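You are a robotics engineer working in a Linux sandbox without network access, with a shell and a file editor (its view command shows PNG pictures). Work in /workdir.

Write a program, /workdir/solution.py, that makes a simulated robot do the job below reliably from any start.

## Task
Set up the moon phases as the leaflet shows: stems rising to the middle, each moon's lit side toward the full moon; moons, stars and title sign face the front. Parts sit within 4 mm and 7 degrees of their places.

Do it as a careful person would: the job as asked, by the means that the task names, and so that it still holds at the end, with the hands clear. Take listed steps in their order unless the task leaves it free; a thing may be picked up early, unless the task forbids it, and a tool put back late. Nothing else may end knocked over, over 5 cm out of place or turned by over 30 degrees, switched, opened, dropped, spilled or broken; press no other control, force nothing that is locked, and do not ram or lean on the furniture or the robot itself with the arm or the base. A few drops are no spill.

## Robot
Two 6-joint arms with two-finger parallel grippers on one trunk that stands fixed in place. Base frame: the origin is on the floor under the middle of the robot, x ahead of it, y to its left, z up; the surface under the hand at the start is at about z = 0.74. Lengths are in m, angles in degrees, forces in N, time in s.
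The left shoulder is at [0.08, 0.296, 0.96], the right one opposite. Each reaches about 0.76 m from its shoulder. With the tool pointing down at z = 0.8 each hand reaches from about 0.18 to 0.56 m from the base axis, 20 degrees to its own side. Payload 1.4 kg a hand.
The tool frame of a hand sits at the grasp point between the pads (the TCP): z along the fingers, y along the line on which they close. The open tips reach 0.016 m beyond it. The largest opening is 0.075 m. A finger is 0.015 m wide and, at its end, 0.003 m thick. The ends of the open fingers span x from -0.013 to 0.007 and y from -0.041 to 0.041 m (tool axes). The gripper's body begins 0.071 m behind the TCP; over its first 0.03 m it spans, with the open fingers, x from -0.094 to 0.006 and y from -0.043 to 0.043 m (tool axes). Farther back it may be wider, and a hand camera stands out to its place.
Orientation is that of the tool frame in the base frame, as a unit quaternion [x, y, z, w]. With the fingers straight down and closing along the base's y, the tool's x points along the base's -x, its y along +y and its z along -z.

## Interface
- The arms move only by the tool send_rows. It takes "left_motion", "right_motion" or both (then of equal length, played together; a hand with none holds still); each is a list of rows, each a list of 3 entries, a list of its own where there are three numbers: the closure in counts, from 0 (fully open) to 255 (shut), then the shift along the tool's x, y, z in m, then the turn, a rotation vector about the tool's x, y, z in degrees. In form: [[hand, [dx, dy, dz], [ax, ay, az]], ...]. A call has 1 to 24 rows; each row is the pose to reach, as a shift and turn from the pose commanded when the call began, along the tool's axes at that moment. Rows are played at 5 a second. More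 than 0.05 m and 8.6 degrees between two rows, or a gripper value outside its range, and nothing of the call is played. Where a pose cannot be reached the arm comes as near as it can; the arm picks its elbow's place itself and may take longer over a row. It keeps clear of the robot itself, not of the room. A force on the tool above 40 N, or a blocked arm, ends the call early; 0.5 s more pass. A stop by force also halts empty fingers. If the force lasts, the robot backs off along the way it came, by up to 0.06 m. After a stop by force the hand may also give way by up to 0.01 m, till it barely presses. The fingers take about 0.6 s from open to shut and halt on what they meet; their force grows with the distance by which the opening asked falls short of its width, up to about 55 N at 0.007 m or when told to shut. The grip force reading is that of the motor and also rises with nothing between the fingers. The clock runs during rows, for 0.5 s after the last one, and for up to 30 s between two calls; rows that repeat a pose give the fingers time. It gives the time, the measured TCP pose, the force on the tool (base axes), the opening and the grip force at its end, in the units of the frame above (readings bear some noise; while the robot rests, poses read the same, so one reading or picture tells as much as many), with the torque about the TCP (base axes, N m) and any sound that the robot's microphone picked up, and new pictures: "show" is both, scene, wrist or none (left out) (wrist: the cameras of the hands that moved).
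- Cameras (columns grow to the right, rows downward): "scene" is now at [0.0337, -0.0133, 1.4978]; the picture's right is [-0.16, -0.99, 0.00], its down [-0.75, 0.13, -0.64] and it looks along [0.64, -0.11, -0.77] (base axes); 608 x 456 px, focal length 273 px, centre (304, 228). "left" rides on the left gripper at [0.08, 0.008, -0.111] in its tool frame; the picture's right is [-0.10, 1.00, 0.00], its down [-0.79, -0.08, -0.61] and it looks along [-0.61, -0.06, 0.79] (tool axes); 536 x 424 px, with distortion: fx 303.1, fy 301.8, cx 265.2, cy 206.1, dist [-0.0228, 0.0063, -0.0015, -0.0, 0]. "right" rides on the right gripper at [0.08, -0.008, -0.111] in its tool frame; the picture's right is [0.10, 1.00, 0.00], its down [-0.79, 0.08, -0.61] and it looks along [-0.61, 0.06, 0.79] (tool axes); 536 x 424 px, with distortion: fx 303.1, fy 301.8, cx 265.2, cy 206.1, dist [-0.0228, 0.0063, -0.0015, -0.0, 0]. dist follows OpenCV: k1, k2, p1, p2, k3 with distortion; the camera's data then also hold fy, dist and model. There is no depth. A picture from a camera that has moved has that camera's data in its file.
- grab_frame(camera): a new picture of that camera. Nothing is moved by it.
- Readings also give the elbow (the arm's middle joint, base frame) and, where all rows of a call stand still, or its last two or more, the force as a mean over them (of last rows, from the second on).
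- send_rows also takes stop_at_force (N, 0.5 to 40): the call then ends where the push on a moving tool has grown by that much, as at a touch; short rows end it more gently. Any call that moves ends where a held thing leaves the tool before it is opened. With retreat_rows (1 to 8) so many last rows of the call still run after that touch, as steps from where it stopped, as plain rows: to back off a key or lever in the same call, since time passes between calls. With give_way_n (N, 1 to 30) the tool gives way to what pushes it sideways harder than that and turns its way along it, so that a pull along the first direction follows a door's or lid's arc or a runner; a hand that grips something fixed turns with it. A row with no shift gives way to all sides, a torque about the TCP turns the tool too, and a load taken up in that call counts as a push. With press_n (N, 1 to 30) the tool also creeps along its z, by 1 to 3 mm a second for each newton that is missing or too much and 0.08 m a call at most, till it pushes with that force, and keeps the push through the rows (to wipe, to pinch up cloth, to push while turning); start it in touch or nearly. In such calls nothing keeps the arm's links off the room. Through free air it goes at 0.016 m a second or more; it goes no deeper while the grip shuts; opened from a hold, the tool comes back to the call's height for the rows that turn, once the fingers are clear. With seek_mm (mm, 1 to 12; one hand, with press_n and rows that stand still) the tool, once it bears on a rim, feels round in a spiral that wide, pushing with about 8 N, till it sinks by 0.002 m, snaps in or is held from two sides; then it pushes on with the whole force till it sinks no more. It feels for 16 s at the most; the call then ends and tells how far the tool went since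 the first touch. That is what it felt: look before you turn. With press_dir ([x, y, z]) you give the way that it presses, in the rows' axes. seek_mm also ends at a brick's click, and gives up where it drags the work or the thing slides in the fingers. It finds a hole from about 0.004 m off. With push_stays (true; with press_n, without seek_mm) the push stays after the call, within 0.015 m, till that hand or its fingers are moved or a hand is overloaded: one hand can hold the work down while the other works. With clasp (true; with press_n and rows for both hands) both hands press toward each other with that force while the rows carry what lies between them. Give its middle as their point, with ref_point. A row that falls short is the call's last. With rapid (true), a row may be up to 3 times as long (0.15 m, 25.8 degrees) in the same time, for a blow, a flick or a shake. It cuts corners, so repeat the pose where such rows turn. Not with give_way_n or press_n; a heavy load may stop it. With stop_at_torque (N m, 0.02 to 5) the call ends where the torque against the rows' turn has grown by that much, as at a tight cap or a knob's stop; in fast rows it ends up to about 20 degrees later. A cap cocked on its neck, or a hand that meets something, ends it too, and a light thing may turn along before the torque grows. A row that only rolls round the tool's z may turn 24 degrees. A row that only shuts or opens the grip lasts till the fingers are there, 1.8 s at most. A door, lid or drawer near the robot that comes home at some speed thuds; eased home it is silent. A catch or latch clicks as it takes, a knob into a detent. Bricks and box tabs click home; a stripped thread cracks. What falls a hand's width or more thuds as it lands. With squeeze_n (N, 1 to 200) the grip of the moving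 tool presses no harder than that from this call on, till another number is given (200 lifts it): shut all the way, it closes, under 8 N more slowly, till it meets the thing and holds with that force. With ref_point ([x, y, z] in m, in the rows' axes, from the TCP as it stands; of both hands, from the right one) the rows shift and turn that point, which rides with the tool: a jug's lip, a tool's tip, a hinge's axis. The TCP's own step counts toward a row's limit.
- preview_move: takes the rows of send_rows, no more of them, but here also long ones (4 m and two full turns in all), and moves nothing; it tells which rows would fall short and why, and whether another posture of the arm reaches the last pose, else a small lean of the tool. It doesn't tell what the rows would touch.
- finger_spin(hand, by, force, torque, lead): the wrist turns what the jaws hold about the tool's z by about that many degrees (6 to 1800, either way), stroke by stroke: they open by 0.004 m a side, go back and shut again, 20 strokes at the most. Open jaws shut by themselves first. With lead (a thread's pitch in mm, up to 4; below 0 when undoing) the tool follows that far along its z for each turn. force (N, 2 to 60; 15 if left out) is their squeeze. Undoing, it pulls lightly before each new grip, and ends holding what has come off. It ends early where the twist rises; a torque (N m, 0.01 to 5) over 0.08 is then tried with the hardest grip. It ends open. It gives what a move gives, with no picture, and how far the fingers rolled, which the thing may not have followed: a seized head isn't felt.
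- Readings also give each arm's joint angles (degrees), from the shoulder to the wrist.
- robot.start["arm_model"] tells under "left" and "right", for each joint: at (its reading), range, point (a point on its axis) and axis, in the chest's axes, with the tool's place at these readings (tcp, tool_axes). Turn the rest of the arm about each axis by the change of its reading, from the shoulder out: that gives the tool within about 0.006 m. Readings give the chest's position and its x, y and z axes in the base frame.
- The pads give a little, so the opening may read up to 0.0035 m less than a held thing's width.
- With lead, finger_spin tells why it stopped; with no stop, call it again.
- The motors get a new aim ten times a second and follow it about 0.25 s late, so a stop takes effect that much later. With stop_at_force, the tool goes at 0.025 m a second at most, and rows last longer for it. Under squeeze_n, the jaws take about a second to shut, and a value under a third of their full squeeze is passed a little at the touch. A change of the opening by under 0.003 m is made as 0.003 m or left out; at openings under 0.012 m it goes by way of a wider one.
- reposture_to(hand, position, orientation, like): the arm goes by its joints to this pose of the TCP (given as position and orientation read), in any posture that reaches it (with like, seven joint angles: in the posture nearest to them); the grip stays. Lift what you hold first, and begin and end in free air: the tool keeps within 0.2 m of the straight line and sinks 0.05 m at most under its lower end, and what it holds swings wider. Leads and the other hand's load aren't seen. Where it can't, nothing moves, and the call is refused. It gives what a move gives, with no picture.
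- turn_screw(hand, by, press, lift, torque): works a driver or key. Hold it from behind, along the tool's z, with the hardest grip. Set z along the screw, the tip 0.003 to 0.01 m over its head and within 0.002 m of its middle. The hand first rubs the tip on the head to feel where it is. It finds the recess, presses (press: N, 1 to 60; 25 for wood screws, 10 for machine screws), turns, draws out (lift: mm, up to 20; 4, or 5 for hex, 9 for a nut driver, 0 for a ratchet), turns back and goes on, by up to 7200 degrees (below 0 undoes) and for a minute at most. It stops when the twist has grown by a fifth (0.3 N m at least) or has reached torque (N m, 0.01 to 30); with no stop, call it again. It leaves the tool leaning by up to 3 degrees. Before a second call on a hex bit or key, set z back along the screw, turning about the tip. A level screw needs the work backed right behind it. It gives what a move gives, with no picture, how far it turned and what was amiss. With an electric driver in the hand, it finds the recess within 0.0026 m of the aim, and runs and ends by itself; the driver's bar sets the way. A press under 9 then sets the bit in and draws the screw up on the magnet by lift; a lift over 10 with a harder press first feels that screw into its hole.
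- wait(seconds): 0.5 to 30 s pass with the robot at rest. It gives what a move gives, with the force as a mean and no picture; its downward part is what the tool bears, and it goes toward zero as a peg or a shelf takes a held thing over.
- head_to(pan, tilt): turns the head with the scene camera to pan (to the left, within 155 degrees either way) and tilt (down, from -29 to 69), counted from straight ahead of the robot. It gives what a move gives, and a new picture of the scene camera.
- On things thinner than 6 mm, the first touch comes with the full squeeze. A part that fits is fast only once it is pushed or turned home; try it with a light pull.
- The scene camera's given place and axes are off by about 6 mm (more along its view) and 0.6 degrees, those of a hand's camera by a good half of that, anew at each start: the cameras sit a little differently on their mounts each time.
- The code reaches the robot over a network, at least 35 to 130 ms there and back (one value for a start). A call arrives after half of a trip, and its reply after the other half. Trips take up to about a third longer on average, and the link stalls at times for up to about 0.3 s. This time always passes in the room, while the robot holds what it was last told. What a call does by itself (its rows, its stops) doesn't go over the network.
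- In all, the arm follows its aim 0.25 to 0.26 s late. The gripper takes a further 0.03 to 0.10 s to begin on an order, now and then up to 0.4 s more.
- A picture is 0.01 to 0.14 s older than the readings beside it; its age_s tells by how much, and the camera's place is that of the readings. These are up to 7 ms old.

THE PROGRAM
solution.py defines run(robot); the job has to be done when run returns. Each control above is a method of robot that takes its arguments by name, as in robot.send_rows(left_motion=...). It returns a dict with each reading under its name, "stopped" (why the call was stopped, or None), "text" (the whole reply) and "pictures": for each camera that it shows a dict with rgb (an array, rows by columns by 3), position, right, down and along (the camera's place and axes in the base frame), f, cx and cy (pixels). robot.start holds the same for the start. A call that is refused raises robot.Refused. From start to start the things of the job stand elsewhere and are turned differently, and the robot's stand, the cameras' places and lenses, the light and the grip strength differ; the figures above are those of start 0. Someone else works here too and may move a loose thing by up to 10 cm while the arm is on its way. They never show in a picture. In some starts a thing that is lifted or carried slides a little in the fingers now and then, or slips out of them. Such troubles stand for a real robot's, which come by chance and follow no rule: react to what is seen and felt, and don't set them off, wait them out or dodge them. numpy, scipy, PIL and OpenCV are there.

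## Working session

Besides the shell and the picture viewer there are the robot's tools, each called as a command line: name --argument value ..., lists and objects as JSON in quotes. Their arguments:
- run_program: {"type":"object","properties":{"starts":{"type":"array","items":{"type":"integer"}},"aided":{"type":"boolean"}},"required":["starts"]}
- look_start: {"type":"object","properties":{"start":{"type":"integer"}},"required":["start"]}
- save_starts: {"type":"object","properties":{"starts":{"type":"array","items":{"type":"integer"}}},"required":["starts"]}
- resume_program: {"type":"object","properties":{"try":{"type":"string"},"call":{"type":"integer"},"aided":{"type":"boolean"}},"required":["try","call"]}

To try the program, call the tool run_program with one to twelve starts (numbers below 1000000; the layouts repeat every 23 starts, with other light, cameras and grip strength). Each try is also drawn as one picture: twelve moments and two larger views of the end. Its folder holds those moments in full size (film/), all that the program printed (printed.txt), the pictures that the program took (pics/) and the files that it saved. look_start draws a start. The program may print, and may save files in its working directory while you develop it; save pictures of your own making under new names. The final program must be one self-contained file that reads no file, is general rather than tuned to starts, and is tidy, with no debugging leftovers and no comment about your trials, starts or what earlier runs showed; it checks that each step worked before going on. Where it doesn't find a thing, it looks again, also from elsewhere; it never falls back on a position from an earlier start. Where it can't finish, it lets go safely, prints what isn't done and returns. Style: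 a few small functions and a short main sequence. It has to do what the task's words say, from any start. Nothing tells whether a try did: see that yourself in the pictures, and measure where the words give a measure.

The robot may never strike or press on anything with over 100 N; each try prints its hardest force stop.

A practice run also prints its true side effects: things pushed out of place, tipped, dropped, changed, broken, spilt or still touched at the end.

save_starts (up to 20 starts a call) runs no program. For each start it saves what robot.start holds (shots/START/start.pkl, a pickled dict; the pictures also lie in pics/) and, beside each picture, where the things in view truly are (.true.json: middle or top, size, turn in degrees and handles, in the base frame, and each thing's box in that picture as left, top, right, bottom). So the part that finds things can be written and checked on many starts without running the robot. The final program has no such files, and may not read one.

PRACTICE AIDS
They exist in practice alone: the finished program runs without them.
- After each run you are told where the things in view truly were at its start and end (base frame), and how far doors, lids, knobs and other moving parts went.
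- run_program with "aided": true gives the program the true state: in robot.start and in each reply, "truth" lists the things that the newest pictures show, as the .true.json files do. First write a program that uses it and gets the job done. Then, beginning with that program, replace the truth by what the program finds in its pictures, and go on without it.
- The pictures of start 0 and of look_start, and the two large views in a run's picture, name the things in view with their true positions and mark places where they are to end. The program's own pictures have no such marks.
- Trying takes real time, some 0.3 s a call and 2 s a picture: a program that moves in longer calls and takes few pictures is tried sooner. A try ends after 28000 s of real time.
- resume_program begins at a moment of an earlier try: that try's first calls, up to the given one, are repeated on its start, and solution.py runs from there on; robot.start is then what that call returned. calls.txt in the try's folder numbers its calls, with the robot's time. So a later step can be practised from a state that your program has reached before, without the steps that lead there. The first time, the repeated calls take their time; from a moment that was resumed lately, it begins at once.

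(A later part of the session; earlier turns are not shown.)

```bash
cd /workdir && cat src/e_arm.py src/f_plan.py src/f_route.py
```

```text
# ---------------------------------------------------------------- one arm

class Arm:
    """An arm whose readings are corrected by what its camera sees.

    error holds six joint offsets and a shift that lead from the read pose to the true one.
    lag is how far the joints trail their aim.
    """

    def __init__(self, robot, kit, name):
        self.robot, self.kit, self.name, self.side = robot, kit, name, 1 if name == "left" else -1
        self.note(robot.start)
        self.aim, self.gap, self.lag, self.error = self.read, OPEN, np.zeros(6), np.zeros(9)
        self.doubt = np.diag(np.r_[1, 1.5, 1.5, 2, 2, 2.5, 0.012, 0.012, 0.004] ** 2)
        self.mount = inv(self.read) @ Shot(robot.start["pictures"][name]).camera

    def note(self, reply):
        self.read = pose(Rotation.from_quat(reply[self.name + "_orientation"]), reply[self.name + "_position"])
        self.opening = reply[self.name + "_finger_gap"]

    def corrected(self, error):
        return shift(*error[6:]) @ tool_pose(self.side, joints(self.side, self.read) + error[:6])

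    @property
    def pose(self):
        return self.corrected(self.error)

    @property
    def held(self):
        return next((part for part in self.kit.parts if part.on is self), None)

    def obstacles(self):
        hull = np.vstack(finger_corners(self.other.opening) + [BODY_POINTS])
        return np.vstack([self.kit.cloud(self.held), put(self.other.pose, hull)])

    def learn(self, true_pose):
        """Kalman step that makes the corrected pose agree with the one that the camera gave."""
        self.doubt += np.diag(np.r_[[0.2] * 6, [0.002] * 3] ** 2)
        for _ in range(2):
            now = self.pose
            J = np.stack([between(now, self.corrected(self.error + step)) for step in np.eye(9) * 1e-4], 1) / 1e-4
            gain = self.doubt @ J.T @ inv(J @ self.doubt @ J.T + np.eye(6) * 1e-10)
            self.error = self.error + gain @ between(now, true_pose)
        self.doubt -= gain @ J @ self.doubt

    def joints_for(self, T):
        return joints(self.side, shift(*-self.error[6:]) @ T) - self.error[:6] - self.lag

    def play(self, aims, gap=None, **options):
        """Sends a list of aims as rows. A stop or a pose out of reach is a setback."""
        self.gap = self.gap if gap is None else min(gap, OPEN)
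        counts = int(round(255 * (1 - self.gap / OPEN)))
        for first in range(0, len(aims), 20):
            steps = [between(self.aim, T) for T in aims[first:first + 20]]
            rows = [[counts, step[:3].tolist(), np.degrees(step[3:]).tolist()] for step in steps]
            reply = self.robot.send_rows(**{self.name + "_motion": rows}, **options)
            self.note(reply)
            self.aim = aims[first + len(rows) - 1]
            if reply["stopped"] or "out of reach" in reply["text"]:
                self.aim, self.lag = self.read, np.zeros(6)
                raise Setback(f"the {self.name} arm was stopped: {reply['stopped'] or 'out of reach'}")

    def ramp(self, q, step=0.035, twist=7):
        """Aims on the joints' straight way to each of the joint vectors q in turn."""
        aims, last = [], joints(self.side, self.aim)
        for goal in q:
            probes = [tool_pose(self.side, last + (goal - last) * k / 8) for k in range(9)]
            moves = np.array([between(a, b) for a, b in zip(probes, probes[1:])])
            count = 1 + int(8 * max(norm(moves[:, :3], axis=1).max() / step,
                                    np.degrees(norm(moves[:, 3:], axis=1).max()) / twist))
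            aims += [tool_pose(self.side, last + (goal - last) * (k + 1) / count) for k in range(count)]
            last = goal
        return aims

    def glide(self, *path, step=0.012, gap=None):
        """Short moves through the given poses."""
        aims = self.ramp([self.joints_for(T) for T in path], step, 5)
        self.play(aims + aims[-1:], gap)

    def rest_here(self):
        """Takes the present lag as given, so that the next move starts from where the hand truly is."""
        self.lag = joints(self.side, self.read) - joints(self.side, self.aim)

    def relax(self):
        """Aims at where the hand is, so that it pushes no more."""
        self.lag = np.zeros(6)
        self.play(self.ramp([joints(self.side, self.read)], 0.008, 3))

    def settle(self, goal, tip, tolerance=0.0006):
        """Comes down onto a pose with every joint moving the same way each time, till the tip is there."""
        for trust in (1, 0.6, 0.5, 0.4, 0.4, 0.4):
            q, lag = self.joints_for(goal), self.lag
            rise = self.joints_for(shift(z=0.008) @ goal) - q
            back = rise + np.r_[0.6, 0.5 * np.sign(rise[1:4]), 0.9, 0.9]
            self.play(self.ramp([q + back * share for share in (1, 1, 0.65, 0.35, 0.15, 0.05, 0, 0)]))
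            self.rest_here()
            miss = put(self.pose, tip) - put(goal, tip)
            if norm(miss[:2]) < tolerance and abs(miss[2]) < 0.002:
                return
            self.lag = lag + trust * (self.lag - lag)

    def fingers(self, gap):
        self.play([self.aim] * 3, gap)

    def retreat(self):
        """Stops pushing and draws back: upward with a load, else along the opened fingers."""
        with suppress(Setback):
            self.relax()
            if self.held:
                self.glide(shift(z=0.035) @ self.pose, step=0.006)
            else:
                self.fingers(max(self.gap, self.opening + SPARE))
                self.glide(self.pose @ shift(z=-0.035))

    def travel(self, goal, gap=None):
        """Goes a longer way, with the shoulder raised as far as it takes to keep clear of everything."""
        self.lag, held = np.zeros(6), self.held
        cloud, load = self.obstacles(), held and put(held.local, held.points[::3])
        start, end = joints(self.side, self.pose), joints(self.side, goal)
        width = max(self.opening, gap or 0)

        def raised(q, degrees):
            return np.clip(q + np.array([0, -1, 0, 0.7, 0, 0]) * degrees, JOINT_LOW + 4, JOINT_HIGH - 4)

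        def room(way):
            legs = [a + (b - a) * k for a, b in zip(way, way[1:]) for k in span(0, 1, 3 / (abs(b - a).max() + 3))]
            poses = [tool_pose(self.side, q) for q in legs]
            needed = [min(0.03, 0.004 + 0.25 * min(norm(T[:3, 3] - E[:3, 3]) for E in (self.pose, goal))) for T in poses]
            return min(clearance(T, width, cloud, load) - need for T, need in zip(poses, needed))
        best = -1, None
        for up, down in sorted(itertools.product((0, 8, 16, 28, 42), repeat=2), key=sum):
            way = [start, raised(start, up), raised(end, down), end]
            best = max(best, (room(way), way), key=lambda b: b[0])
            if best[0] >= 0:
                break
        if best[0] < -0.002: print("   tight way", self.name, best[0])
        aims = self.ramp([self.joints_for(tool_pose(self.side, q)) for q in best[1][1:]])
        self.play(aims + aims[-1:], gap)

    def park(self):
        """Raises the hand out of the head camera's view and out of the other arm's way."""
        rest = np.array([22 * self.side, -15, 95, 80, 0, 0])
        if abs(joints(self.side, self.pose) - rest).max() > 6:
            self.travel(tool_pose(self.side, rest))

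    def look(self):
        """A new picture, placed by the corrected pose."""
        reply = self.robot.grab_frame(camera=self.name)
        shot = Shot(reply["pictures"][self.name])
        shot.camera = self.pose @ self.mount
        return shot

    def view_of(self, part, frame, low=0.0):
        """Edge model, about a frame that rides with the part, of what hands and neighbours leave in view of it."""
        to_part, to_frame = inv(frame) @ part.pose, inv(frame)
        solids = [(to_frame @ p.pose, faces) for p in self.kit.parts if p.known for faces in p.cores]
        for arm in (self, self.other):
            sides = [arm.pose @ np.diag([1, sign, 1, 1]) @ shift(y=arm.opening / 2) for sign in (1, -1)]
            solids += [(to_frame @ T, faces) for T in sides for faces in FINGER_FACES] + [(to_frame @ arm.pose, BODY_FACES[0])]
        return lambda eye: unhidden(moved(to_part, part.edges(put(inv(to_part), eye), low)), eye, solids)

    def find_fingers(self):
        """Corrects the camera's mount by the outline of the open fingers; tells whether it found them."""
        ends = [(ends + [0, self.opening / 2, 0]) * [1, sign, 1] for ends in FINGER_OUTLINE for sign in (1, -1)]
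        outline = np.vstack([line(*pair, min(0.003, norm(pair[1] - pair[0]) / 4)) for pair in ends])
        seen, quality = search(self.look(), lambda eye: outline, self.pose, [0.005] * 3 + [0.35] * 3, 20,
                               zooms=span(0.91, 1.09, 0.03))
        if quality > 0.75:
            self.mount = inv(seen) @ self.pose @ self.mount
        return quality > 0.75

    def past_hands(self, shot):
        """A picture without what the hands and their loads cover."""
        for arm in (self, self.other):
            load = [put(arm.held.local, solid) for solid in arm.held.solids] if arm.held else []
            shot = shot.without(arm.pose, finger_corners(arm.opening) + BODY[:1] + load)
        return shot

    def locate(self, board, wide=False):
        """Takes a picture, fits a board in it and corrects the arm's pose, and the picture's, by it."""
        shot, model = self.look(), self.kit.model(board)
        view = self.past_hands(shot)
        spread = [0.01, 0.01, 0.01, 2, 2, 3]
        middle = shift(*put(inv(board.pose), self.pose[:3, 3]))

        def about_hand(eye):
            return moved(inv(middle), model(put(middle, eye)))
        guess = board.pose @ middle
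        seen, quality = fit([view], about_hand, guess, spread)
        if wide or quality < 0.7:
            seen, quality = search(view, about_hand, guess, spread, 70 if wide else 30, (-4, -2, 0, 2, 4), (0.95, 1, 1.05))
        self.quality = quality
        if quality < 0.45:
            raise Setback(f"the {board.name} is not where it was")
        self.learn(guess @ inv(seen) @ self.pose)
        shot.camera = self.pose @ self.mount
        return shot


# ---------------------------------------------------------------- choosing grips


def comfort(arm, poses, gap, cloud, load=None):
    """1 or more where the poses are easy to reach and have room, 0 or less where they cannot be had."""
    score = min(ease(arm.side, np.array(poses)).min() / 10, 1.3)
    for T in poses:
        if score > 0:
            score = min(score, (clearance(T, gap, cloud, load) + 0.002) / 0.011)
    return score


def blindness(arm, T, spot, cloud):
    """A penalty for a spot that the hand's camera would not see well."""
    camera = T @ arm.mount
    ray = put(inv(camera), spot)
    P = put(inv(camera), cloud)
    share = P @ ray / (ray @ ray)
    ahead = (share > 0) & (share < 1 - 0.02 / norm(ray))
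    free = norm(P - share[:, None] * ray, axis=1)[ahead].min(initial=1)
    return max(0, np.degrees(np.arctan2(-ray[1], ray[2])) - 27) / 6 + max(0, 0.012 - free) / 0.012


def near(cloud, T, radius=0.3):
    return cloud[norm(cloud - T[:3, 3], axis=1) < radius]


def way_in(T):
    return [T @ shift(z=-back) for back in (0, 0.02, 0.045)]


def pick_options(arm, part, grip, width, cloud):
    """The best comfort with which a part can be lifted in this grip, and the part's turn for it."""
    options = []
    for yaw in range(0, 360, 10) if part.period == 0 else [0]:
        T = part.pose @ turn("z", yaw) @ grip
        score = comfort(arm, way_in(T) + [shift(z=0.03) @ T], width + SPARE, cloud)
        if score > 0:
            score *= 1 - 0.5 * min(blindness(arm, T, put(T, [0, 0, 0.02]), cloud), 1)
        options.append((score - 0.002 * abs(joints(arm.side, T)[4:]).sum(), yaw))
    return max(options)


def place_options(arm, part, grip, width, cloud):
    """The best merit with which a part can be set in, and by how much it is then turned from its place."""
    options, place = [], arm.kit.stand.pose @ part.place
    for yaw in [0] if part.lean else range(-180, 180, 10):
        T = place @ turn("z", yaw) @ turn("x", part.lean) @ grip
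        over = shift(z=part.depth + 0.015) @ T
        score = comfort(arm, way_in(T) + [over], width + SPARE, cloud)
        if score > 0:
            left = abs(wrap(yaw, part.period)) if part.period else 0
            hidden = blindness(arm, shift(z=part.depth + 0.004) @ T, put(place, [0, 0, part.depth - 0.004]), cloud)
            score -= min(hidden, 1) + 0.25 * (left > 0) + left / 400 + 0.002 * abs(joints(arm.side, T)[4:]).sum()
        else:
            score = -3 + min(ease(arm.side, np.array([T, over])).min() / 10, clearance(T, width + SPARE, cloud) / 0.005, 0)
        options.append((score, yaw))
    return max(options)


def plan_transfer(arms, part):
    """The arm, grip, width and turn that take a part to its place most comfortably."""
    kit, best = arms[0].kit, (-3, None)
    cloud = kit.cloud(part)
    here, there = near(cloud, part.pose), near(kit.cloud(part, part.stem), kit.stand.pose @ part.place)
    for arm, (grip, width) in itertools.product(arms, part.grips):
        picking, pick_yaw = pick_options(arm, part, grip, width, here)
        if picking > 0:
            placing = place_options(arm, part, grip, width, there)[0]
            merit = min(picking, placing) + 0.3 * (picking + placing) - lean_of(grip @ turn("y", 180)) / 150 - grip[2, 3] * 2
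            if merit > best[0]:
                best = merit, (arm, grip, width, pick_yaw)
    if best[1] is None:
        raise Setback(f"no grip takes the {part.name} to its place")
    arms[0].merit = best[0]
    return best[1]


def plan_twist(arms, part, angle):
    """The arm, grip and swing that turn a part in its seat by the angle, or as far toward it as can be."""
    cloud, best = near(arms[0].kit.cloud(part, part.stem), part.pose), (-9, None)
    for arm, (grip, width) in itertools.product(arms, part.grips):
        start = min(comfort(arm, way_in(part.pose @ grip), width + SPARE, cloud), 1)
        hidden = min(blindness(arm, part.pose @ grip, put(part.pose, [0, 0, part.middle]), cloud), 1)
        for total in (angle, angle - part.period * np.sign(angle)):
            score = start
            for swing in span(0, total, 10)[1:]:
                if score > 0:
                    score = min(score, comfort(arm, way_in(part.pose @ turn("z", swing) @ grip), width + SPARE, cloud))
                left = abs(wrap(angle - swing, part.period))
                merit = (score - 0.4 * (left > 1) - left / 90 - abs(swing) / 900 - 0.3 * hidden
                         - lean_of(grip @ turn("y", 180)) / 150 - 5 * width)
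                if score > 0 and left < 0.9 * abs(angle) and merit > best[0]:
                    best = merit, (arm, grip, width, swing)
    if best[1] is None:
        raise Setback(f"no grip turns the {part.name} to the front")
    arms[0].merit = best[0]
    return best[1]


# ---------------------------------------------------------------- a good place for the stand

def excess(value, limit, scale):
    return (np.maximum(value - limit, 0) / scale) ** 2


def stand_costs(kit, states):
    """For poses of the stand (x, y, yaw): the toll for passing through, and how awkward it is to work there."""
    yaws = np.radians(states[:, 2:])
    spine = states[:, None, :2] + span(-0.195, 0.195, 0.015)[:, None] * np.c_[np.cos(yaws), np.sin(yaws)][:, None]
    free, low = np.ones((600, 600), np.uint8), np.array([-0.3, -0.75])
    for thing in kit.boards[1:] + [kit.leaflet] * kit.leaflet.known:
        points = put(thing.pose, thing.points)
        cells = (points[points[:, 2] < TABLE + 0.05, :2] - low) / CELL
        cv2.fillConvexPoly(free, cv2.convexHull(cells[:, ::-1].round().astype(np.int32)), 0)
    rows, columns = ((spine - low) / CELL).round().astype(int).transpose(2, 0, 1)
    room = cv2.distanceTransform(free, cv2.DIST_L2, 5)[rows, columns].min(1) * CELL - 0.032
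    left, right = (norm(spine - [0.06, y], axis=2) for y in (0.3, -0.3))
    middle, nearest = np.minimum(left, right)[:, 13], spine[..., 0].min(1)
    toll = (1 + excess(-room, -0.035, 0.008) + 300 * (room < 0) + excess(middle, 0.49, 0.02)
            + excess(-states[:, 0], -0.3, 0.02) + excess(-nearest, -0.2, 0.01) + excess(abs(spine[..., 1]).max(1), 0.35, 0.01))
    awkward = (excess(np.maximum(right.max(1), left[:, 3:-3].max(1) - 0.005), 0.565, 0.035) + excess(-nearest, -0.35, 0.04)
               + excess(abs(wrap(states[:, 2] + 86)), 5, 30) + excess(-room, -0.06, 0.025))
    return toll, awkward


def stand_route(kit):
    """The way on which the stand gets to where it faces the robot and both arms reach its holes.

    Gives the poses on the way and how much is gained by going there.
    """
    now, steps = np.r_[kit.stand.pose[:2, 3], yaw_of(kit.stand.pose)], np.array([0.015, 0.015, 5])
    axes = [np.arange(low + (value - low) % step, high, step)
            for value, step, low, high in zip(now, steps, (0.18, -0.33, -180), (0.69, 0.33, 180))]
    states, index = lattice(*axes), np.arange(np.prod([len(a) for a in axes])).reshape([len(a) for a in axes])
    toll, awkward = stand_costs(kit, states)
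    moves = [move for move in itertools.product((-1, 0, 1), repeat=3) if move > (0, 0, 0)]
    sources, targets = np.tile(index.ravel(), len(moves)), np.concatenate([np.roll(index, m, (0, 1, 2)).ravel() for m in moves])
    change = states[targets] - states[sources]
    lengths = norm(np.c_[change[:, :2], wrap(change[:, 2]) / 400], axis=1) * (toll[sources] + toll[targets]) / 2
    graph = coo_matrix((np.where(norm(change[:, :2], axis=1) < 0.03, lengths, 99), (sources, targets)))
    first = norm((states - now) / steps, axis=1).argmin()
    distance, previous = dijkstra(graph, False, first, True)
    route = [(distance + awkward).argmin()]
    while route[-1] != first:
        route.append(previous[route[-1]])
    return [upright(x, y, TABLE, yaw) for x, y, yaw in states[route[::-1]]], awkward[first] - awkward[route[0]]


STAND_GRIPS = [shift(x, 0, 0.007) @ turn("x", lean) @ hand(yaw, tilt) @ shift(z=-0.016)
               for x, lean, yaw, tilt in itertools.product((0, -0.03, 0.03), (0, -10, 10), (0, 180), (0, 10, 20, 30))]


def plan_slide(arms, route):
    """The arm and grip that take the stand farthest along its route, and how many poses that is."""
    cloud, best = near(arms[0].kit.cloud(arms[0].kit.stand), route[0], 0.6), (0, None)
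    for arm, grip in itertools.product(arms, STAND_GRIPS):
        easy = ease(arm.side, np.array(route) @ grip)
        if min(ease(arm.side, np.array(way_in(route[0] @ grip)))) > 2:
            count = np.argmin(np.r_[easy > np.minimum(3 + np.arange(len(route)), 8), False])
            count = next((k for k in range(count) if clearance(shift(z=0.01) @ route[k] @ grip, OPEN, cloud) < 0.008), count)
            merit = count * (1 - 4 * abs(grip[0, 3]) - abs(grip[2, 1]) - lean_of(grip @ turn("y", 180)) / 300)
            if merit > best[0]:
                best = merit, (arm, grip, count)
    if best[1] is None:
        raise Setback("no grip moves the stand")
    return best[1]
```

```bash
cd /workdir && cat src/g_steps.py
```

```text
# ---------------------------------------------------------------- taking and setting parts

def measure_standing(arm, part, views, play=None):
    """Refines the pose of a part that stands on a board, unless it is hidden."""
    board = part.on
    model = arm.view_of(part, part.pose, max(0.0, board.size[2] - part.local[2, 3] + 0.002))
    if sum(len(model(view.eye(part.pose))) for view in views) >= 14:
        seen, quality = fit(views, model, part.pose, play or part.play, (5, 3, 2, 2))
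        if quality < 0.4:
            raise Setback(f"the {part.name} is not where it was")
        part.local = inv(board.pose) @ seen


def look_at(arm, thing):
    view = arm.locate(thing.on or thing)
    if thing.on:
        measure_standing(arm, thing, [view])


def measure_held(arm, views, low=0.0):
    """Refines the poses of a hand and of its load, which can only have slid or turned between the pads.

    views are the pictures of this hand and of the other. Tells whether the other sees the load as believed.
    """
    part, stand, (own, side) = arm.held, arm.kit.stand, views
    pads = arm.pose @ shift(z=0.006)
    to_part, to_stand, model = inv(pads) @ part.pose, inv(pads) @ stand.pose, arm.view_of(part, pads, low)
    terms = [(side, model, lambda x: pads @ nudge(x[:6]) @ nudge(x[6:])),
             (own, model, lambda x: pads @ nudge(x[6:])),
             (arm.past_hands(own), arm.kit.model(stand), lambda x: pads @ inv(nudge(x[:6])) @ to_stand)]
    spread = [0.006, 0.006, 0.006, 1.5, 1.5, 1.5, 0.0015, 0.0007, 0.0015, 1, 2, 1]
    x, tally = adjust(terms, spread, np.zeros(12))
    if share(tally[0]) < 0.65 and not low:
        steps = [between(pads, T) for T in sweep(side, model, pads, 32, span(-12, 12, 4))[:2]]
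        starts = [np.r_[d[:3], np.zeros(7), d[4], 0] for d in steps]
        starts += [np.r_[np.zeros(6), -drop * pads[2, :3] * [1, 0, 1], 0, 0, 0] for drop in span(0.003, 0.015, 0.002)]
        other = max([adjust(terms, spread, start, start, (4, 3, 2, 2)) for start in starts], key=lambda a: share(a[1]).sum())
        if share(other[1]).sum() > share(tally).sum() + 0.15:
            x, tally = other
    arm.log(f"hand {share(tally).round(2)} {tally[0, 1]}", x[:6])
    arm.log("held", x[6:])
    arm.learn(pads @ nudge(x[:6]) @ shift(z=-0.006))
    own.camera, part.local = arm.pose @ arm.mount, shift(z=0.006) @ nudge(x[6:]) @ to_part
    return tally[0, 0] > 0.4 * tally[0, 1] - 3


def both_views(arm):
    return [each.locate(arm.kit.stand) for each in (arm, arm.other)]


def viewpoint(arm, spot, heading, tilt, distance=0.28):
    """A comfortable pose, near to a heading and tilt, from which the hand's camera sees a spot."""
    cloud, options = arm.obstacles(), []
    for yaw, lean, extra in itertools.product(range(-60, 61, 10), range(-10, 51, 10), (0, 0.04, 0.08)):
        R = hand(heading + yaw, lean)
        T = shift(*spot - put(R @ arm.mount, (distance + extra) * np.array([0, -0.22, 0.975]))) @ R
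        options.append((min(ease(arm.side, T) / 10, 1) - (yaw / 60) ** 2 / 2 - abs(lean - tilt) / 200 - 2 * extra, T))
    best = -9, None
    for score, T in sorted(options, key=lambda o: -o[0]):
        if score > best[0]:
            score -= max(0, 1 - clearance(T, OPEN, cloud) / 0.03) * 2 + blindness(arm, T, spot, cloud)
            best = max(best, (score, T), key=lambda b: b[0])
    return best[1]


def bearing(arm, spot):
    return np.degrees(np.arctan2(spot[1] - 0.3 * arm.side, spot[0] - 0.06))


def watch(arm, spot, aside=0):
    """Brings this hand's camera to see a spot at about a right angle to the other hand's view."""
    sight = spot - (arm.other.pose @ arm.other.mount)[:3, 3]
    across = np.degrees(np.arctan2(sight[1], sight[0])) + 90
    own = bearing(arm, spot)
    arm.travel(viewpoint(arm, spot, own + 0.8 * wrap(across - own, 180) + aside, 25, 0.22), OPEN)


def standoff(arm, T, gap):
    """The nearest pose behind T that has room for the errors of a long move."""
    cloud = arm.kit.cloud()
    poses = [T @ shift(z=-back) for back in span(0.04, 0.1, 0.01)]
    poses = [P for P in poses if ease(arm.side, P) > 0] or poses[:1]
    return max(poses, key=lambda P: min(clearance(P, gap, cloud), 0.018))


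def grasp(arm, part, grip, width):
    """Brings the fingers round a standing part by sight, shuts them and checks that it is between them."""
    cloud = arm.kit.cloud(part, part.stem)
    gap = width + SPARE * (2 if clearance(part.pose @ grip, width + 2 * SPARE, cloud) > 0.003 else 1.25)
    arm.other.park()
    arm.travel(standoff(arm, part.pose @ grip, gap), gap)
    look_at(arm, part)
    arm.glide(part.pose @ grip @ shift(z=-0.04), part.pose @ grip @ shift(z=-0.025))
    for _ in range(4):
        arm.rest_here()
        look_at(arm, part)
        miss = between(arm.pose, part.pose @ grip)
        arm.log("grasp", miss)
        if abs(miss[1]) < 0.001 and norm(miss[:3]) < 0.003:
            break
        if norm(miss[:3]) < 0.01:
            arm.settle(part.pose @ grip, [0, 0, 0], 0.001)
        else:
            arm.glide(part.pose @ grip)
    arm.fingers(0)
    print("   opening", arm.opening)
    if not width - 0.0065 < arm.opening < width + 0.004:
        arm.fingers(gap)
        raise Setback(f"the fingers missed the {part.name}")
    arm.rest_here()
    look_at(arm, part)
    offset = between(arm.pose, part.pose @ grip)
    arm.log("in hand", offset)
    part.on, part.local = arm, nudge(offset * [1, 0, 1, 0, 1, 0]) @ inv(grip)


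def release(arm, part, width, watched=False):
    """Lets go of a part that sits in the stand, draws back and looks how it stands."""
    stand = arm.kit.stand
    local = inv(stand.pose) @ part.pose
    part.on, part.local = stand, upright(*part.place[:3, 3], yaw_of(local))
    if part.lean:
        arm.relax()
    arm.fingers(width + SPARE)
    arm.glide(arm.pose @ shift(z=-0.025), standoff(arm, arm.pose, arm.gap))
    measure_standing(arm, part, both_views(arm) if watched else [arm.locate(stand)], [*part.play[:2], 0.002, *part.play[3:]])
    arm.log("stands", between(part.place, part.local))


def entrance(kit, part, yaw):
    """The pose of a part that is about to enter its hole, or to slip over its stem."""
    T = kit.stand.pose @ part.place @ upright(0, 0, part.depth, yaw) @ turn("x", part.lean)
    if part.stem:
        T[:3, 3] = put(part.stem.pose, [0, 0, part.stem.length])
    return T


def align(arm, part, yaw, offset):
    """Brings the held part to a pose given from its entrance, by the sight of both hands."""
    for attempt in range(5):
        views = both_views(arm)
        measure_held(arm, views)
        if part.stem:
            measure_standing(arm, part.stem, views)
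        goal = entrance(arm.kit, part, yaw) @ offset
        miss = between(goal, part.pose)
        arm.log("align", miss)
        if attempt and norm(miss[:2]) < 0.0009 and abs(miss[2]) < 0.0025 and norm(miss[3:]) < np.radians(1.5):
            return
        arm.settle(goal @ inv(part.local), part.local[:3, 3])


def sink(arm, part, mouth):
    """Lowers the held part in small steps, pushing only lightly; tells whether it went in."""
    lead = 0.0
    while True:
        sunk = mouth[2, 3] - part.pose[2, 3]
        arm.log(f"sink {lead:.4f}", between(mouth, part.pose))
        if sunk > part.depth - 0.002 or lead > (0.012 if sunk > 0.002 else 0.0065):
            return sunk > 0.6 * part.depth
        step = 0.004 if sunk > 0.002 else 0.0025
        drift = (mouth - part.pose)[:2, 3]
        arm.play([shift(*drift * k / 4, -step * k / 2) @ arm.aim for k in (1, 2)])
        lead += step - (mouth[2, 3] - part.pose[2, 3] - sunk)


def plug_in(arm, part, yaw, attempt):
    """One try at getting a pin into its hole or a socket over its stem."""
    aside = shift(*0.001 * np.array([(0, 0), (0, 0), (0, 0), (1, 0), (-1, 0), (0, 1), (0, -1)][attempt]))
    align(arm, part, yaw, aside @ shift(z=0.003))
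    mouth = entrance(arm.kit, part, yaw)
    if not sink(arm, part, mouth @ aside):
        return False
    seen = measure_held(arm, both_views(arm), 0 if part.stem else part.depth + 0.002)
    miss = between(mouth, part.pose)
    arm.log("seated", miss)
    return seen and norm(miss[:2]) < 0.005 and miss[2] < -0.5 * part.depth


def slot_in(arm, sign, yaw, attempt):
    """One try at the slot: the sign dips in with one corner, is drawn into the slot's corner and levelled."""
    def at(x, y, z, pitch):
        return turn("x", -sign.lean) @ shift(x / 1000, y / 1000, z / 1000) @ turn("y", pitch) @ turn("x", sign.lean)
    align(arm, sign, yaw, at(-3, 1.5, 6.5, 3))
    mouth, to_tool = entrance(arm.kit, sign, yaw), inv(sign.local)
    for stage in ((-3, 1.5, -4, 3), (-3, -10, -5, 3), (9, -8, -6, 3), (8, -6, -13, -1)):
        arm.glide(mouth @ at(*stage) @ to_tool, step=0.003)
        arm.log("slot", between(mouth @ turn("x", -sign.lean), sign.pose))
    seen = measure_held(arm, both_views(arm), 0.005)
    ends = put(inv(arm.kit.stand.pose @ sign.place) @ sign.pose, [(-0.05, 0, 0), (0.05, 0, 0)])
    print("   ends", ends.ravel() * 1000)
    return seen and abs(ends[:, 1]).max() < 0.003 and ends[:, 2].max() < sign.depth - 0.002


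def insert(arm, part, yaw):
    mouth = entrance(arm.kit, part, yaw)
    arm.travel(mouth @ shift(z=0.02) @ inv(part.local))
    arm.locate(arm.kit.stand)
    for attempt in range(7):
        if attempt % 2 == 0:
            watch(arm.other, put(mouth, [0, 0, 0.005]), (0, -35, 35, 0)[attempt // 2])
        if (slot_in if part.lean else plug_in)(arm, part, yaw, attempt):
            return
        arm.lag = np.zeros(6)
        arm.glide(shift(z=mouth[2, 3] + 0.015 - part.pose[2, 3]) @ arm.pose, step=0.006)
    raise Setback(f"the {part.name} does not go in")


def pick(arms, part):
    arm, grip, width, yaw = plan_transfer(arms, part)
    print(part.name, arm.name, width, "tilt", round(lean_of(grip @ turn("y", 180))), grip[:3, 3], yaw, arms[0].merit)
    part.local = part.local @ turn("z", yaw)
    grasp(arm, part, grip, width)
    arm.glide(shift(z=0.035) @ arm.pose, step=0.006)


def place(arm, part):
    kit, width = arm.kit, arm.opening
    merit, yaw = place_options(arm, part, inv(part.local), width, near(kit.cloud(part, part.stem), kit.stand.pose @ part.place))
    print("   place", yaw, merit)
    insert(arm, part, yaw)
    release(arm, part, width, watched=True)


def off_front(part):
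    return wrap(yaw_of(part.place) - yaw_of(part.local), part.period) if part.period else 0


def turn_held(arm, part, swing, end):
    """Turns a gripped part in its seat by about the swing, till its yaw is the end."""
    stand = arm.kit.stand
    seat = put(stand.pose @ part.place, [0, 0, -0.003])
    for _ in range(3):
        now = yaw_of(part.pose)
        swing += wrap(end - now - swing, part.period)
        arm.log(f"swing {swing:.1f}", between(stand.pose @ part.place, part.pose))
        if abs(swing) < 1:
            return
        arm.glide(*[upright(*seat, now + a) @ inv(part.local) for a in span(0, swing, 8)[1:]])
        arm.lag[[0, 4, 5]] = (joints(arm.side, arm.read) - joints(arm.side, arm.aim))[[0, 4, 5]]
        arm.locate(stand)
        swing = 0


def twist(arms, part):
    """Turns a part in its seat, in as many strokes as it takes, till it faces the front."""
    for _ in range(6):
        angle = off_front(part)
        if abs(angle) < 3.5:
            return
        arm, grip, width, swing = plan_twist(arms, part, angle)
        print(" twist", part.name, arm.name, width, "tilt", round(lean_of(grip @ turn("y", 180))), grip[:3, 3], angle, swing, arms[0].merit)
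        end = yaw_of(part.pose) + swing
        grasp(arm, part, grip, width)
        try:
            turn_held(arm, part, swing, end)
        finally:
            release(arm, part, width)
    raise Setback(f"the {part.name} does not turn to the front")


def slide(arm, grip, route):
    """Slides the stand along a route with part of its weight taken up, leading it by as much as it trails."""
    stand, lead = arm.kit.stand, np.zeros(3)

    def short_of(T):
        return np.r_[(T - stand.pose)[:2, 3], wrap(yaw_of(T) - yaw_of(stand.pose))]
    grasp(arm, stand, grip, stand.size[1])
    try:
        for T in route[:-1:2] + route[-1:] * 4:
            if T is route[-1] and (abs(short_of(T)) < [0.005, 0.005, 2]).all():
                break
            x, y, yaw = np.clip(lead + 0.5 * short_of(T), [-0.045, -0.045, -10], [0.045, 0.045, 10])
            arm.glide(shift(x, y, 0.031) @ T @ turn("z", yaw) @ inv(stand.local))
            print("   slide", short_of(T) * [1000, 1000, 1], lead * [1000, 1000, 1])
            lead = np.clip(lead + 0.6 * short_of(T), [-0.035, -0.035, -8], [0.035, 0.035, 8])
            if (abs(short_of(T)) > [0.04, 0.04, 15]).any():
                raise Setback("the stand does not follow")
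    finally:
        stand.on, stand.local = None, level(stand.pose)
        arm.relax()
        arm.fingers(OPEN)
        arm.glide(arm.pose @ shift(z=-0.05))


class Job:
    def __init__(self, robot):
        self.robot, self.kit, self.head_error = robot, Kit(), np.zeros(3)
        self.arms = [Arm(robot, self.kit, name) for name in ("left", "right")]
        self.arms[0].other, self.arms[1].other = self.arms[::-1]

    def survey(self):
        """Maps the table with the head camera, the arms out of the way."""
        for arm in self.arms:
            arm.park()
        for pan, tilt in ((0, 60), (15, 55), (-15, 55)):
            shot = Shot(self.robot.head_to(pan=pan, tilt=tilt)["pictures"]["scene"])
            shot.camera = shift(*self.head_error) @ shot.camera
            missing = map_table(self.kit, shot)
            if not missing:
                return shot
        raise Setback("cannot find the " + " and the ".join(board.name for board in missing))

    def calibrate(self):
        """Lets each hand find its fingers and its rack, and shifts the map to where the hands see it."""
        for arm, rack in zip(self.arms, (self.kit.moon_rack, self.kit.stem_rack)):
            spot = put(rack.pose, [0, 0, 0.02])
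            arm.travel(viewpoint(arm, spot, bearing(arm, spot), 5), OPEN)
            print(arm.find_fingers())
            arm.locate(rack, wide=True)
        self.head_error = -np.mean([arm.error[6:] for arm in self.arms], 0) * [1, 1, 0]
        for thing in self.kit.boards + [self.kit.leaflet]:
            if thing.local is not None:
                thing.local = shift(*self.head_error) @ thing.local
        for arm in self.arms:
            arm.error[6:] += self.head_error

    def bring_stand(self):
        for _ in range(6):
            route, gain = stand_route(self.kit)
            print("route", len(route), gain, route[0][:2, 3], yaw_of(route[0]), route[-1][:2, 3], yaw_of(route[-1]))
            if gain < 1.5 or len(route) < 3:
                return
            arm, grip, count = plan_slide(self.arms, route)
            slide(arm, grip, route[:count])
            self.survey()

    def find_moons(self):
        arm, rack, views = self.arms[0], self.kit.moon_rack, []
        spot = put(rack.pose, [0, 0, 0.035])
        for heading, tilt in ((-45, 20), (0, 30), (45, 20)):
            arm.travel(viewpoint(arm, spot, bearing(arm, spot) + heading, tilt), OPEN)
            views.append(arm.past_hands(arm.locate(rack)))
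        name_moons(self.kit, self.kit.moons, views)

    def set_part(self, part):
        if part.on in self.kit.boards[1:]:
            pick(self.arms, part)
        if part.on in self.arms:
            place(part.on, part)
        twist(self.arms, part)

    def inspect(self):
        """Looks at the stand with both hands and measures every part on it."""
        stand = self.kit.stand
        for arm in self.arms:
            arm.park()
        for arm in self.arms:
            spot = put(stand.pose, [-0.08 * arm.side, 0, 0.07])
            arm.travel(viewpoint(arm, spot, bearing(arm, spot), 5, 0.25), OPEN)
        views = both_views(self.arms[0])
        for part in self.kit.parts:
            if part.on is stand:
                measure_standing(self.arms[0], part, views, [*part.play[:2], 0.002, *part.play[3:]])
                self.arms[0].log("final " + part.name, between(part.place, part.local))

    def recover(self):
        for arm in self.arms:
            arm.retreat()
            if arm.held and arm.opening < 0.001:
                raise Lost(f"the {arm.held.name} is lost")
        self.survey()

    def persist(self, step, *args):
        for attempt in range(3):
            try:
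                return step(*args)
            except Setback as setback:
                print("SETBACK", setback)
                self.recover()
        raise Lost("giving up")


class Lost(Exception):
    pass
```

```bash
cd /workdir && cat dev/lib.py dev/hooks.py dev/sol_whole.py dev/ed.py dev/dv.py dev/rp.py; cat solution.py; ls runs | tail -20
```

```text
import glob,sys,pickle
sys.path.insert(0,'/workdir/dev')
for f in sorted(glob.glob('/workdir/src/*.py')): exec(compile(open(f).read(),f,'exec'))
from mont import mont
np.set_printoptions(suppress=True,precision=2,linewidth=160)
def canvas(s,z=1,g=0.7):
    im=cv2.cvtColor((255*(s.rgb/255.)**g).astype(np.uint8),cv2.COLOR_RGB2BGR); im[s.free==0]=im[s.free==0]*0.7
    return cv2.resize(im,None,fx=z,fy=z,interpolation=cv2.INTER_CUBIC)
def draw(im,s,T,E,z=1,col=(0,255,0)):
    for u in s.pixels(T,E[:,:3]):
        if abs(u).max()<2000: cv2.circle(im,tuple(((u+0.5)*z*16-8).astype(int)),9,col,-1,cv2.LINE_AA,4)
    return im
import os,time,copy
os.makedirs('dbg',exist_ok=True)
G=dict(n=0,im=None,shot=None,job=None)
def _log(self,tag,v):
    v=np.array(v); print(f'  [{G["n"]}]',self.name[0],tag,np.round(np.r_[v[:3]*1000,np.degrees(v[3:])],1))
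Arm.log=_log
def _gs(self): return {k:v for k,v in self.__dict__.items() if k!='robot'}
Arm.__getstate__=_gs; Job.__getstate__=_gs
def dump(name):
    import types
    mod=types.ModuleType('moonlib'); sys.modules['moonlib']=mod
    for c in (Arm,Job,Kit,Board,Thing,Stem,Star,Moon,Sign,Shot): c.__module__='moonlib'; setattr(mod,c.__name__,c)
    if name: pickle.dump(G['job'],open(f'dbg/{name}.pkl','wb'))
_picture=Arm.look
def picture(self):
    s=_picture(self); G['n']+=1; G['job'].last=(self.name,G['calls'],{k:v for k,v in s.__dict__.items() if k not in('rgb','free')}); dump(f'{G["n"]:03d}')
    while len(G['ims'])>2: _write(G['ims'].pop(0))
    G['ims'].append(dict(n=G['n'],rgb=s.rgb,im=canvas(s,2)[:640].copy(),txt=[f'{G["n"]}{self.name[0]} call {G["calls"]}'],last=None)); return s
Arm.look=picture
COL=[(0,255,0),(0,0,255),(255,0,255),(255,255,0),(0,255,255)]
def _write(e):
    _commit(e); im=cv2.rotate(e['im'],cv2.ROTATE_180)
    for k,t in enumerate(e['txt']): cv2.putText(im,t,(3+(k>0)*170+70*k,22),0,0.7,COL[(k-1)%5],2)
    cv2.imwrite(f'dbg/{e["n"]:03d}.jpg',im,[1,88])
def _commit(e):
    if e['last']:
        key,s,T,E,q=e['last']; draw(e['im'],s,T,E,2,COL[(len(e['txt'])-1)%5]); e['txt'].append('%.2f'%q); e['last']=None
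def flush():
    while G['ims']: _write(G['ims'].pop(0))
G['ims']=[]
_fit=fit
def fit(views,model,T,spread,*a,**k):
    r=_fit(views,model,T,spread,*a,**k)
    for s in views:
        for e in G['ims']:
            if e['rgb'] is s.rgb:
                if e['last'] and e['last'][0] is not model: _commit(e)
                if e['last'] is None or r[1]>e['last'][4]:
                    E=model(s.eye(r[0])); ok=sample(s.free,s.pixels(r[0],E[:,:3])[:,None])[:,0]>0
                    e['last']=(model,copy.copy(s),r[0],E[ok],r[1])
    return r
_locate=Arm.locate
def locate(self,board,*a,**k):
    p=self.pose
    try: return _locate(self,board,*a,**k)
    finally:
        d=between(p,self.pose); print(f'  [{G["n"]}]',self.name[0],board.name,'q %.2f'%self.quality,np.round(np.r_[(self.pose-p)[:3,3]*1000,np.degrees(d[3:])],1))
Arm.locate=locate
class Spy:
    def __init__(s,r): s.r=r; s.start=r.start; s.Refused=r.Refused; G['calls']=0; G['truth']={}
    def __getattr__(s,n):
        def f(**k):
            o=getattr(s.r,n)(**k); G['calls']+=1; G['o']=o; return o
        return f
def restore(path,robot=None):
    dump(None); job=pickle.load(open(path,'rb')); old=job.kit; kit=job.kit=Kit()
    job.robot=robot
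    A,B=old.boards+old.parts,kit.boards+kit.parts
    for a,b in zip(A,B): b.local=a.local; b.on=B[A.index(a.on)] if a.on in A else a.on
    kit.leaflet.__dict__.update(old.leaflet.__dict__)
    for a in job.arms: a.robot=robot; a.kit=kit
    job.arms[0].other,job.arms[1].other=job.arms[::-1]
    G['job']=job; return job
import builtins
SUM=[]; LOG=open('dbg/log.txt','w')
def print(*a,**k):
    builtins.print(*a,**k,file=LOG,flush=True)
    t=' '.join(map(str,a))
    if t.startswith(('SETBACK','LOST','CHECK')): SUM.append(f'[{G["n"]}/{G["calls"]}] '+t[:110])
def check(job):
    seen=[]
    for a in job.arms: seen+=job.robot.grab_frame(camera=a.name).get('truth',[])
    if not seen: return
    a=job.arms[1]; job.arms[0].park(); spot=put(job.kit.stand.pose,[0.1,-0.02,0.02])
    a.travel(viewpoint(a,spot,yaw_of(job.kit.stand.pose)+90,0,0.19),OPEN); seen+=job.robot.grab_frame(camera=a.name).get('truth',[])
    st=[t for t in seen if t['name']=='slate stand'][0]; S=upright(*st['centre'][:2],TABLE,st['yaw']); out=[]
    for p in job.kit.parts:
        mid={Stem:lambda:p.length/2,Moon:lambda:0.0295,Star:lambda:0.028,Sign:lambda:0.014}[type(p)]()
        key={Stem:'stem',Moon:p.name,Star:'star',Sign:'sign'}[type(p)]; want=put(S@p.place,[0,0,mid])
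        c=[t for t in seen if key in t['name'] and 'rack' not in t['name']]
        if not c: out.append(p.name+' unseen'); continue
        t=min(c,key=lambda t:norm(t['centre']-want)); d=norm(t['centre']-want)*1000
        y=wrap(t['yaw']-st['yaw'],360 if p is job.kit.sign else 180) if p.period else 0
        if d>2.5 or abs(y)>3 or t['tilt']>2: out.append(f'{p.name} {d:.1f}mm yaw {y:.0f} tilt {t["tilt"]}')
    print('CHECK',out or 'all fine')
def finish():
    flush(); dump('end'); builtins.print('\n'.join(SUM[-8:]))
def whole(job,parts=None):
    kit=job.kit
    try:
        if parts is None:
            job.survey(); job.calibrate(); job.persist(job.find_moons); job.survey(); job.persist(job.bring_stand); dump(f'c{G["calls"]}'); parts=kit.parts
        for p in parts:
            if p.stem and p.stem.on is not kit.stand or not p.known: continue
            try: job.persist(job.set_part,p)
            except Lost as e:
                print('LOST',e); dump(f'lost{G["calls"]}')
                if p.on in job.arms and p.on.opening>0.001: raise
                if p.on is not kit.stand: p.on=p.local=None
            dump(f'c{G["calls"]}')
        job.persist(job.inspect); check(job)
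        for a in job.arms: a.park()
    except (Setback,Lost) as e: print('LOST',e)
    finally: finish()
exec(open('/workdir/dev/lib.py').read()); exec(open('/workdir/dev/hooks.py').read())
def run(robot):
    G['job']=Job(Spy(robot)); whole(G['job'])
def sub(f,a,b):
    f='/workdir/src/'+f; s=open(f).read(); assert a in s,(f,a); open(f,'w').write(s.replace(a,b))
def cut(f,a,b,new):
    f='/workdir/src/'+f; s=open(f).read(); i=s.index(a); j=s.index(b,i) if b else len(s); open(f,'w').write(s[:i]+new+s[j:])
import cv2,sys,glob
sys.path.insert(0,'/workdir/dev')
from mont import mont
d=sorted(glob.glob(f'/workdir/runs/{int(sys.argv[1]):03d}_*' if '_' not in sys.argv[1] else f'/workdir/runs/*{sys.argv[1]}'))[0]; cols=int(sys.argv[2]); sc=float(sys.argv[3])
cv2.imwrite('/workdir/v/a.png',mont([cv2.imread(f'{d}/dbg/{int(n):03d}.jpg') for n in sys.argv[4:]],cols,sc))
exec(open('/workdir/dev/lib.py').read()); exec(open('/workdir/dev/hooks.py').read())
print=builtins.print
def shot_of(run,job,n):
    name,calls,d=job.last; s=object.__new__(Shot); s.__dict__.update(d)
    rgb=cv2.cvtColor(cv2.imread(files(run)[n-1]),cv2.COLOR_BGR2RGB)
    s.rgb=cv2.GaussianBlur(rgb.astype(np.float32),(0,0),0.7); s.free=np.pad(np.ones(np.array(rgb.shape[:2])-6,np.uint8),3); return s
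def files(run):
    num=lambda f:int(os.path.basename(f).split('_')[0])
    return sorted([f for f in glob.glob(f'/workdir/runs/{run}/pics/*t.png') if num(f)>0],key=num)
def load(run,n): return restore(f'/workdir/runs/{run}/dbg/{n:03d}.pkl')
def pair(run,n):
    """state and both located views for a both_views whose second picture is n"""
    j0=load(run,n-1); s0=shot_of(run,j0,n-1); j=load(run,n); s1=shot_of(run,j,n)
    obs=[a for a in j.arms if a.name==j.last[0]][0]; arm=obs.other
    s0.camera=arm.pose@arm.mount; obs.look=lambda: s1; obs.locate(j.kit.stand)
    return j,arm,[s0,s1]
def crop(s,T,E,z=6,r=45,cols=((0,0,255),)):
    c=s.pixels(T[0],E[0][:,:3]).mean(0).round().astype(int); im=canvas(s,z,0.7)
    for t,e,col in zip(T,E,cols): draw(im,s,t,e,z,col)
    im=np.pad(im,((r*z,r*z),(r*z,r*z),(0,0))); c=np.clip(c,0,[535,423])
    return cv2.rotate(im[c[1]*z:(c[1]+2*r)*z,c[0]*z:(c[0]+2*r)*z],cv2.ROTATE_180)
exec(open('/workdir/dev/lib.py').read()); exec(open('/workdir/dev/hooks.py').read())
def tell(job,m,tag):
    tr=G['o'].get('truth',[]); st=[t for t in tr if t['name']=='slate stand']
    S=upright(0.386,-0.013,TABLE,-62); out=[]
    for key,p,mid in ((m.name,m,0.027),('stem',m.stem,m.stem.length/2)):
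        want=put(S@p.place,[0,0,mid]); c=[t for t in tr if key in t['name']]
        if c:
            t=min(c,key=lambda t:norm(t['centre']-want)); norm(t['centre']-want)<0.02 and out.append((key[:4],(inv(S)[:3,:3]@(t['centre']-want)*1000).round(1),t['tilt']))
    print('TRUE',tag,m.name,m.place[0,3],out)
def run(robot):
    job=restore('/workdir/runs/024_start2/dbg/end.pkl',Spy(robot)); kit=job.kit
    try:
      for m in kit.moons[3:7]:
        for back in ((0.0025,4),(0.0,2)):
            arm,grip,width,swing=plan_twist(job.arms,m,5)
            grasp(arm,m,grip,width); tell(job,m,'held')
            for bias,ang in ((0.005,9),back):
                arm.glide(kit.stand.pose@m.place@shift(-bias,0,-0.005)@turn('y',-ang)@inv(m.local),step=0.002); arm.look(); tell(job,m,f'bias {bias} {ang} {width}')
            with suppress(Setback): release(arm,m,width)
            tell(job,m,'free')
    finally: finish()
015_start2
016_start2
017_start2
018_start2
019_start10
020_start12
020_start13
020_start3
020_start5
021_start0
021_start9
022_start0
022_start2
022_start20
022_start9
023_start2
024_start2
025_start2
026_start2
027_start2
```

```bash
cd /workdir && grep -h TRUE runs/027_start2/dbg/log.txt | cut -c1-170; echo; grep -h TRUE runs/026_start2/dbg/log.txt | cut -c1-170 | head -40
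```

```text
TRUE held half moon 0.1 [('half', array([-4.5, -0.8,  1. ]), 5), ('stem', array([-0.4,  0.5,  0. ]), 3)]
TRUE bias 0.005 9 0.009 half moon 0.1 [('half', array([5.4, 0.8, 1. ]), 6), ('stem', array([0.9, 0.9, 0. ]), 2)]
TRUE bias 0.0025 4 0.009 half moon 0.1 [('half', array([2.3, 1.3, 0. ]), 2), ('stem', array([0.9, 0.9, 0. ]), 2)]
TRUE free half moon 0.1 [('half', array([-0.4,  0.5,  1. ]), 1)]
TRUE held half moon 0.1 [('half', array([-0.8,  1.8,  1. ]), 1), ('stem', array([0. , 1.4, 0. ]), 0)]
TRUE bias 0.005 9 0.009 half moon 0.1 [('half', array([7.6, 0.7, 1. ]), 8), ('stem', array([1.8, 0.4, 0. ]), 4)]
TRUE bias 0.0 2 0.009 half moon 0.1 [('half', array([0.9, 0.9, 1. ]), 3), ('stem', array([0. , 1.4, 0. ]), 0)]
TRUE free half moon 0.1 [('half', array([-4. ,  0.1,  1. ]), 5)]
TRUE held half moon -0.1 [('half', array([ 3.2, -0.4,  1. ]), 4), ('stem', array([ 0.9, -0.4,  0. ]), 1)]
TRUE bias 0.005 9 0.009 half moon -0.1 [('half', array([-4.9, -0.7,  1. ]), 6)]
TRUE bias 0.0025 4 0.009 half moon -0.1 [('half', array([ 0.9, -0.4,  1. ]), 2)]
TRUE free half moon -0.1 [('half', array([ 1.8, -0.8,  1. ]), 3)]
TRUE held half moon -0.1 [('half', array([1.4, 0.5, 1. ]), 3), ('stem', array([0. , 0.1, 0. ]), 0)]
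TRUE bias 0.005 9 0.009 half moon -0.1 [('half', array([-4.9, -0.7,  1. ]), 6)]
TRUE bias 0.0 2 0.009 half moon -0.1 [('half', array([2.8, 0.9, 1. ]), 0), ('stem', array([1.4, 0.5, 0. ]), 3)]
TRUE free half moon -0.1 [('half', array([5. , 0.9, 1. ]), 5), ('stem', array([ 0.9, -0.4,  0. ]), 2)]
TRUE held crescent moon 0.15 [('cres', array([-3.4,  1.5,  1. ]), 5)]
TRUE bias 0.005 9 0.009 crescent moon 0.15 [('cres', array([4.2, 0.9, 1. ]), 5)]
TRUE bias 0.0025 4 0.009 crescent moon 0.15 [('cres', array([0.6, 0.5, 1. ]), 2)]
TRUE free crescent moon 0.15 [('cres', array([-0.3,  1. ,  1. ]), 1)]
TRUE held crescent moon 0.15 [('cres', array([-0.3,  1. ,  1. ]), 1)]
TRUE bias 0.005 9 0.009 crescent moon 0.15 [('cres', array([6.4, 0.8, 1. ]), 8)]
TRUE bias 0.0 2 0.009 crescent moon 0.15 [('cres', array([1. , 1.4, 1. ]), 3)]
TRUE free crescent moon 0.15 [('cres', array([-0.3,  1. ,  1. ]), 2)]
TRUE held crescent moon -0.15 [('cres', array([ 2.2, -0.5,  1. ]), 4), ('stem', array([ 0.8, -0.9,  0. ]), 1)]
TRUE bias 0.005 9 0.009 crescent moon -0.15 [('cres', array([-4.5, -0.3, -0. ]), 7), ('stem', array([-1.,  0.,  0.]), 4)]
TRUE bias 0.0025 4 0.009 crescent moon -0.15 [('cres', array([-0.1, -0.4,  1. ]), 2), ('stem', array([ 0.8, -0.9,  0. ]), 1)]
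TRUE free crescent moon -0.15 [('cres', array([ 1.3, -0. ,  1. ]), 2), ('stem', array([ 0.8, -0.9,  0. ]), 0)]
TRUE held crescent moon -0.15 [('cres', array([ 1.3, -0. ,  1. ]), 2), ('stem', array([ 0.8, -0.9,  0. ]), 1)]
TRUE bias 0.005 9 0.009 crescent moon -0.15 [('cres', array([-4.5, -0.3, -0. ]), 7), ('stem', array([-1.,  0.,  0.]), 4)]
TRUE bias 0.0 2 0.009 crescent moon -0.15 [('cres', array([ 0.4,  0.5, -0. ]), 1), ('stem', array([0.4, 0.5, 0. ]), 1)]
TRUE free crescent moon -0.15 [('cres', array([ 1.3, -0. ,  1. ]), 2), ('stem', array([ 0.8, -0.9,  0. ]), 0)]

TRUE held half moon 0.1 [('half', array([-4.5, -0.8,  1. ]), 5), ('stem', array([-0.4,  0.5,  0. ]), 3)]
TRUE bias 0.01 10 0.009 half moon 0.1 [('half', array([5.9, 1.7, 1. ]), 6), ('stem', array([2.3, 1.3, 0. ]), 3)]
TRUE free half moon 0.1 [('half', array([-2.2,  1.4,  1. ]), 4), ('stem', array([-100.2,    0.3,   22. ]), 0)]
TRUE later half moon 0.1 [('half', array([-2.2,  1.4,  1. ]), 4), ('stem', array([-100.2,    0.3,   22. ]), 0)]
TRUE held half moon 0.1 [('half', array([-2.7,  0.5,  1. ]), 4), ('stem', array([-100.2,    0.3,   22. ]), 0)]
TRUE bias 0.014 14 0.009 half moon 0.1 [('half', array([8.5, 0.3, 0. ]), 9), ('stem', array([3.2, 0.8, 0. ]), 5)]
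```

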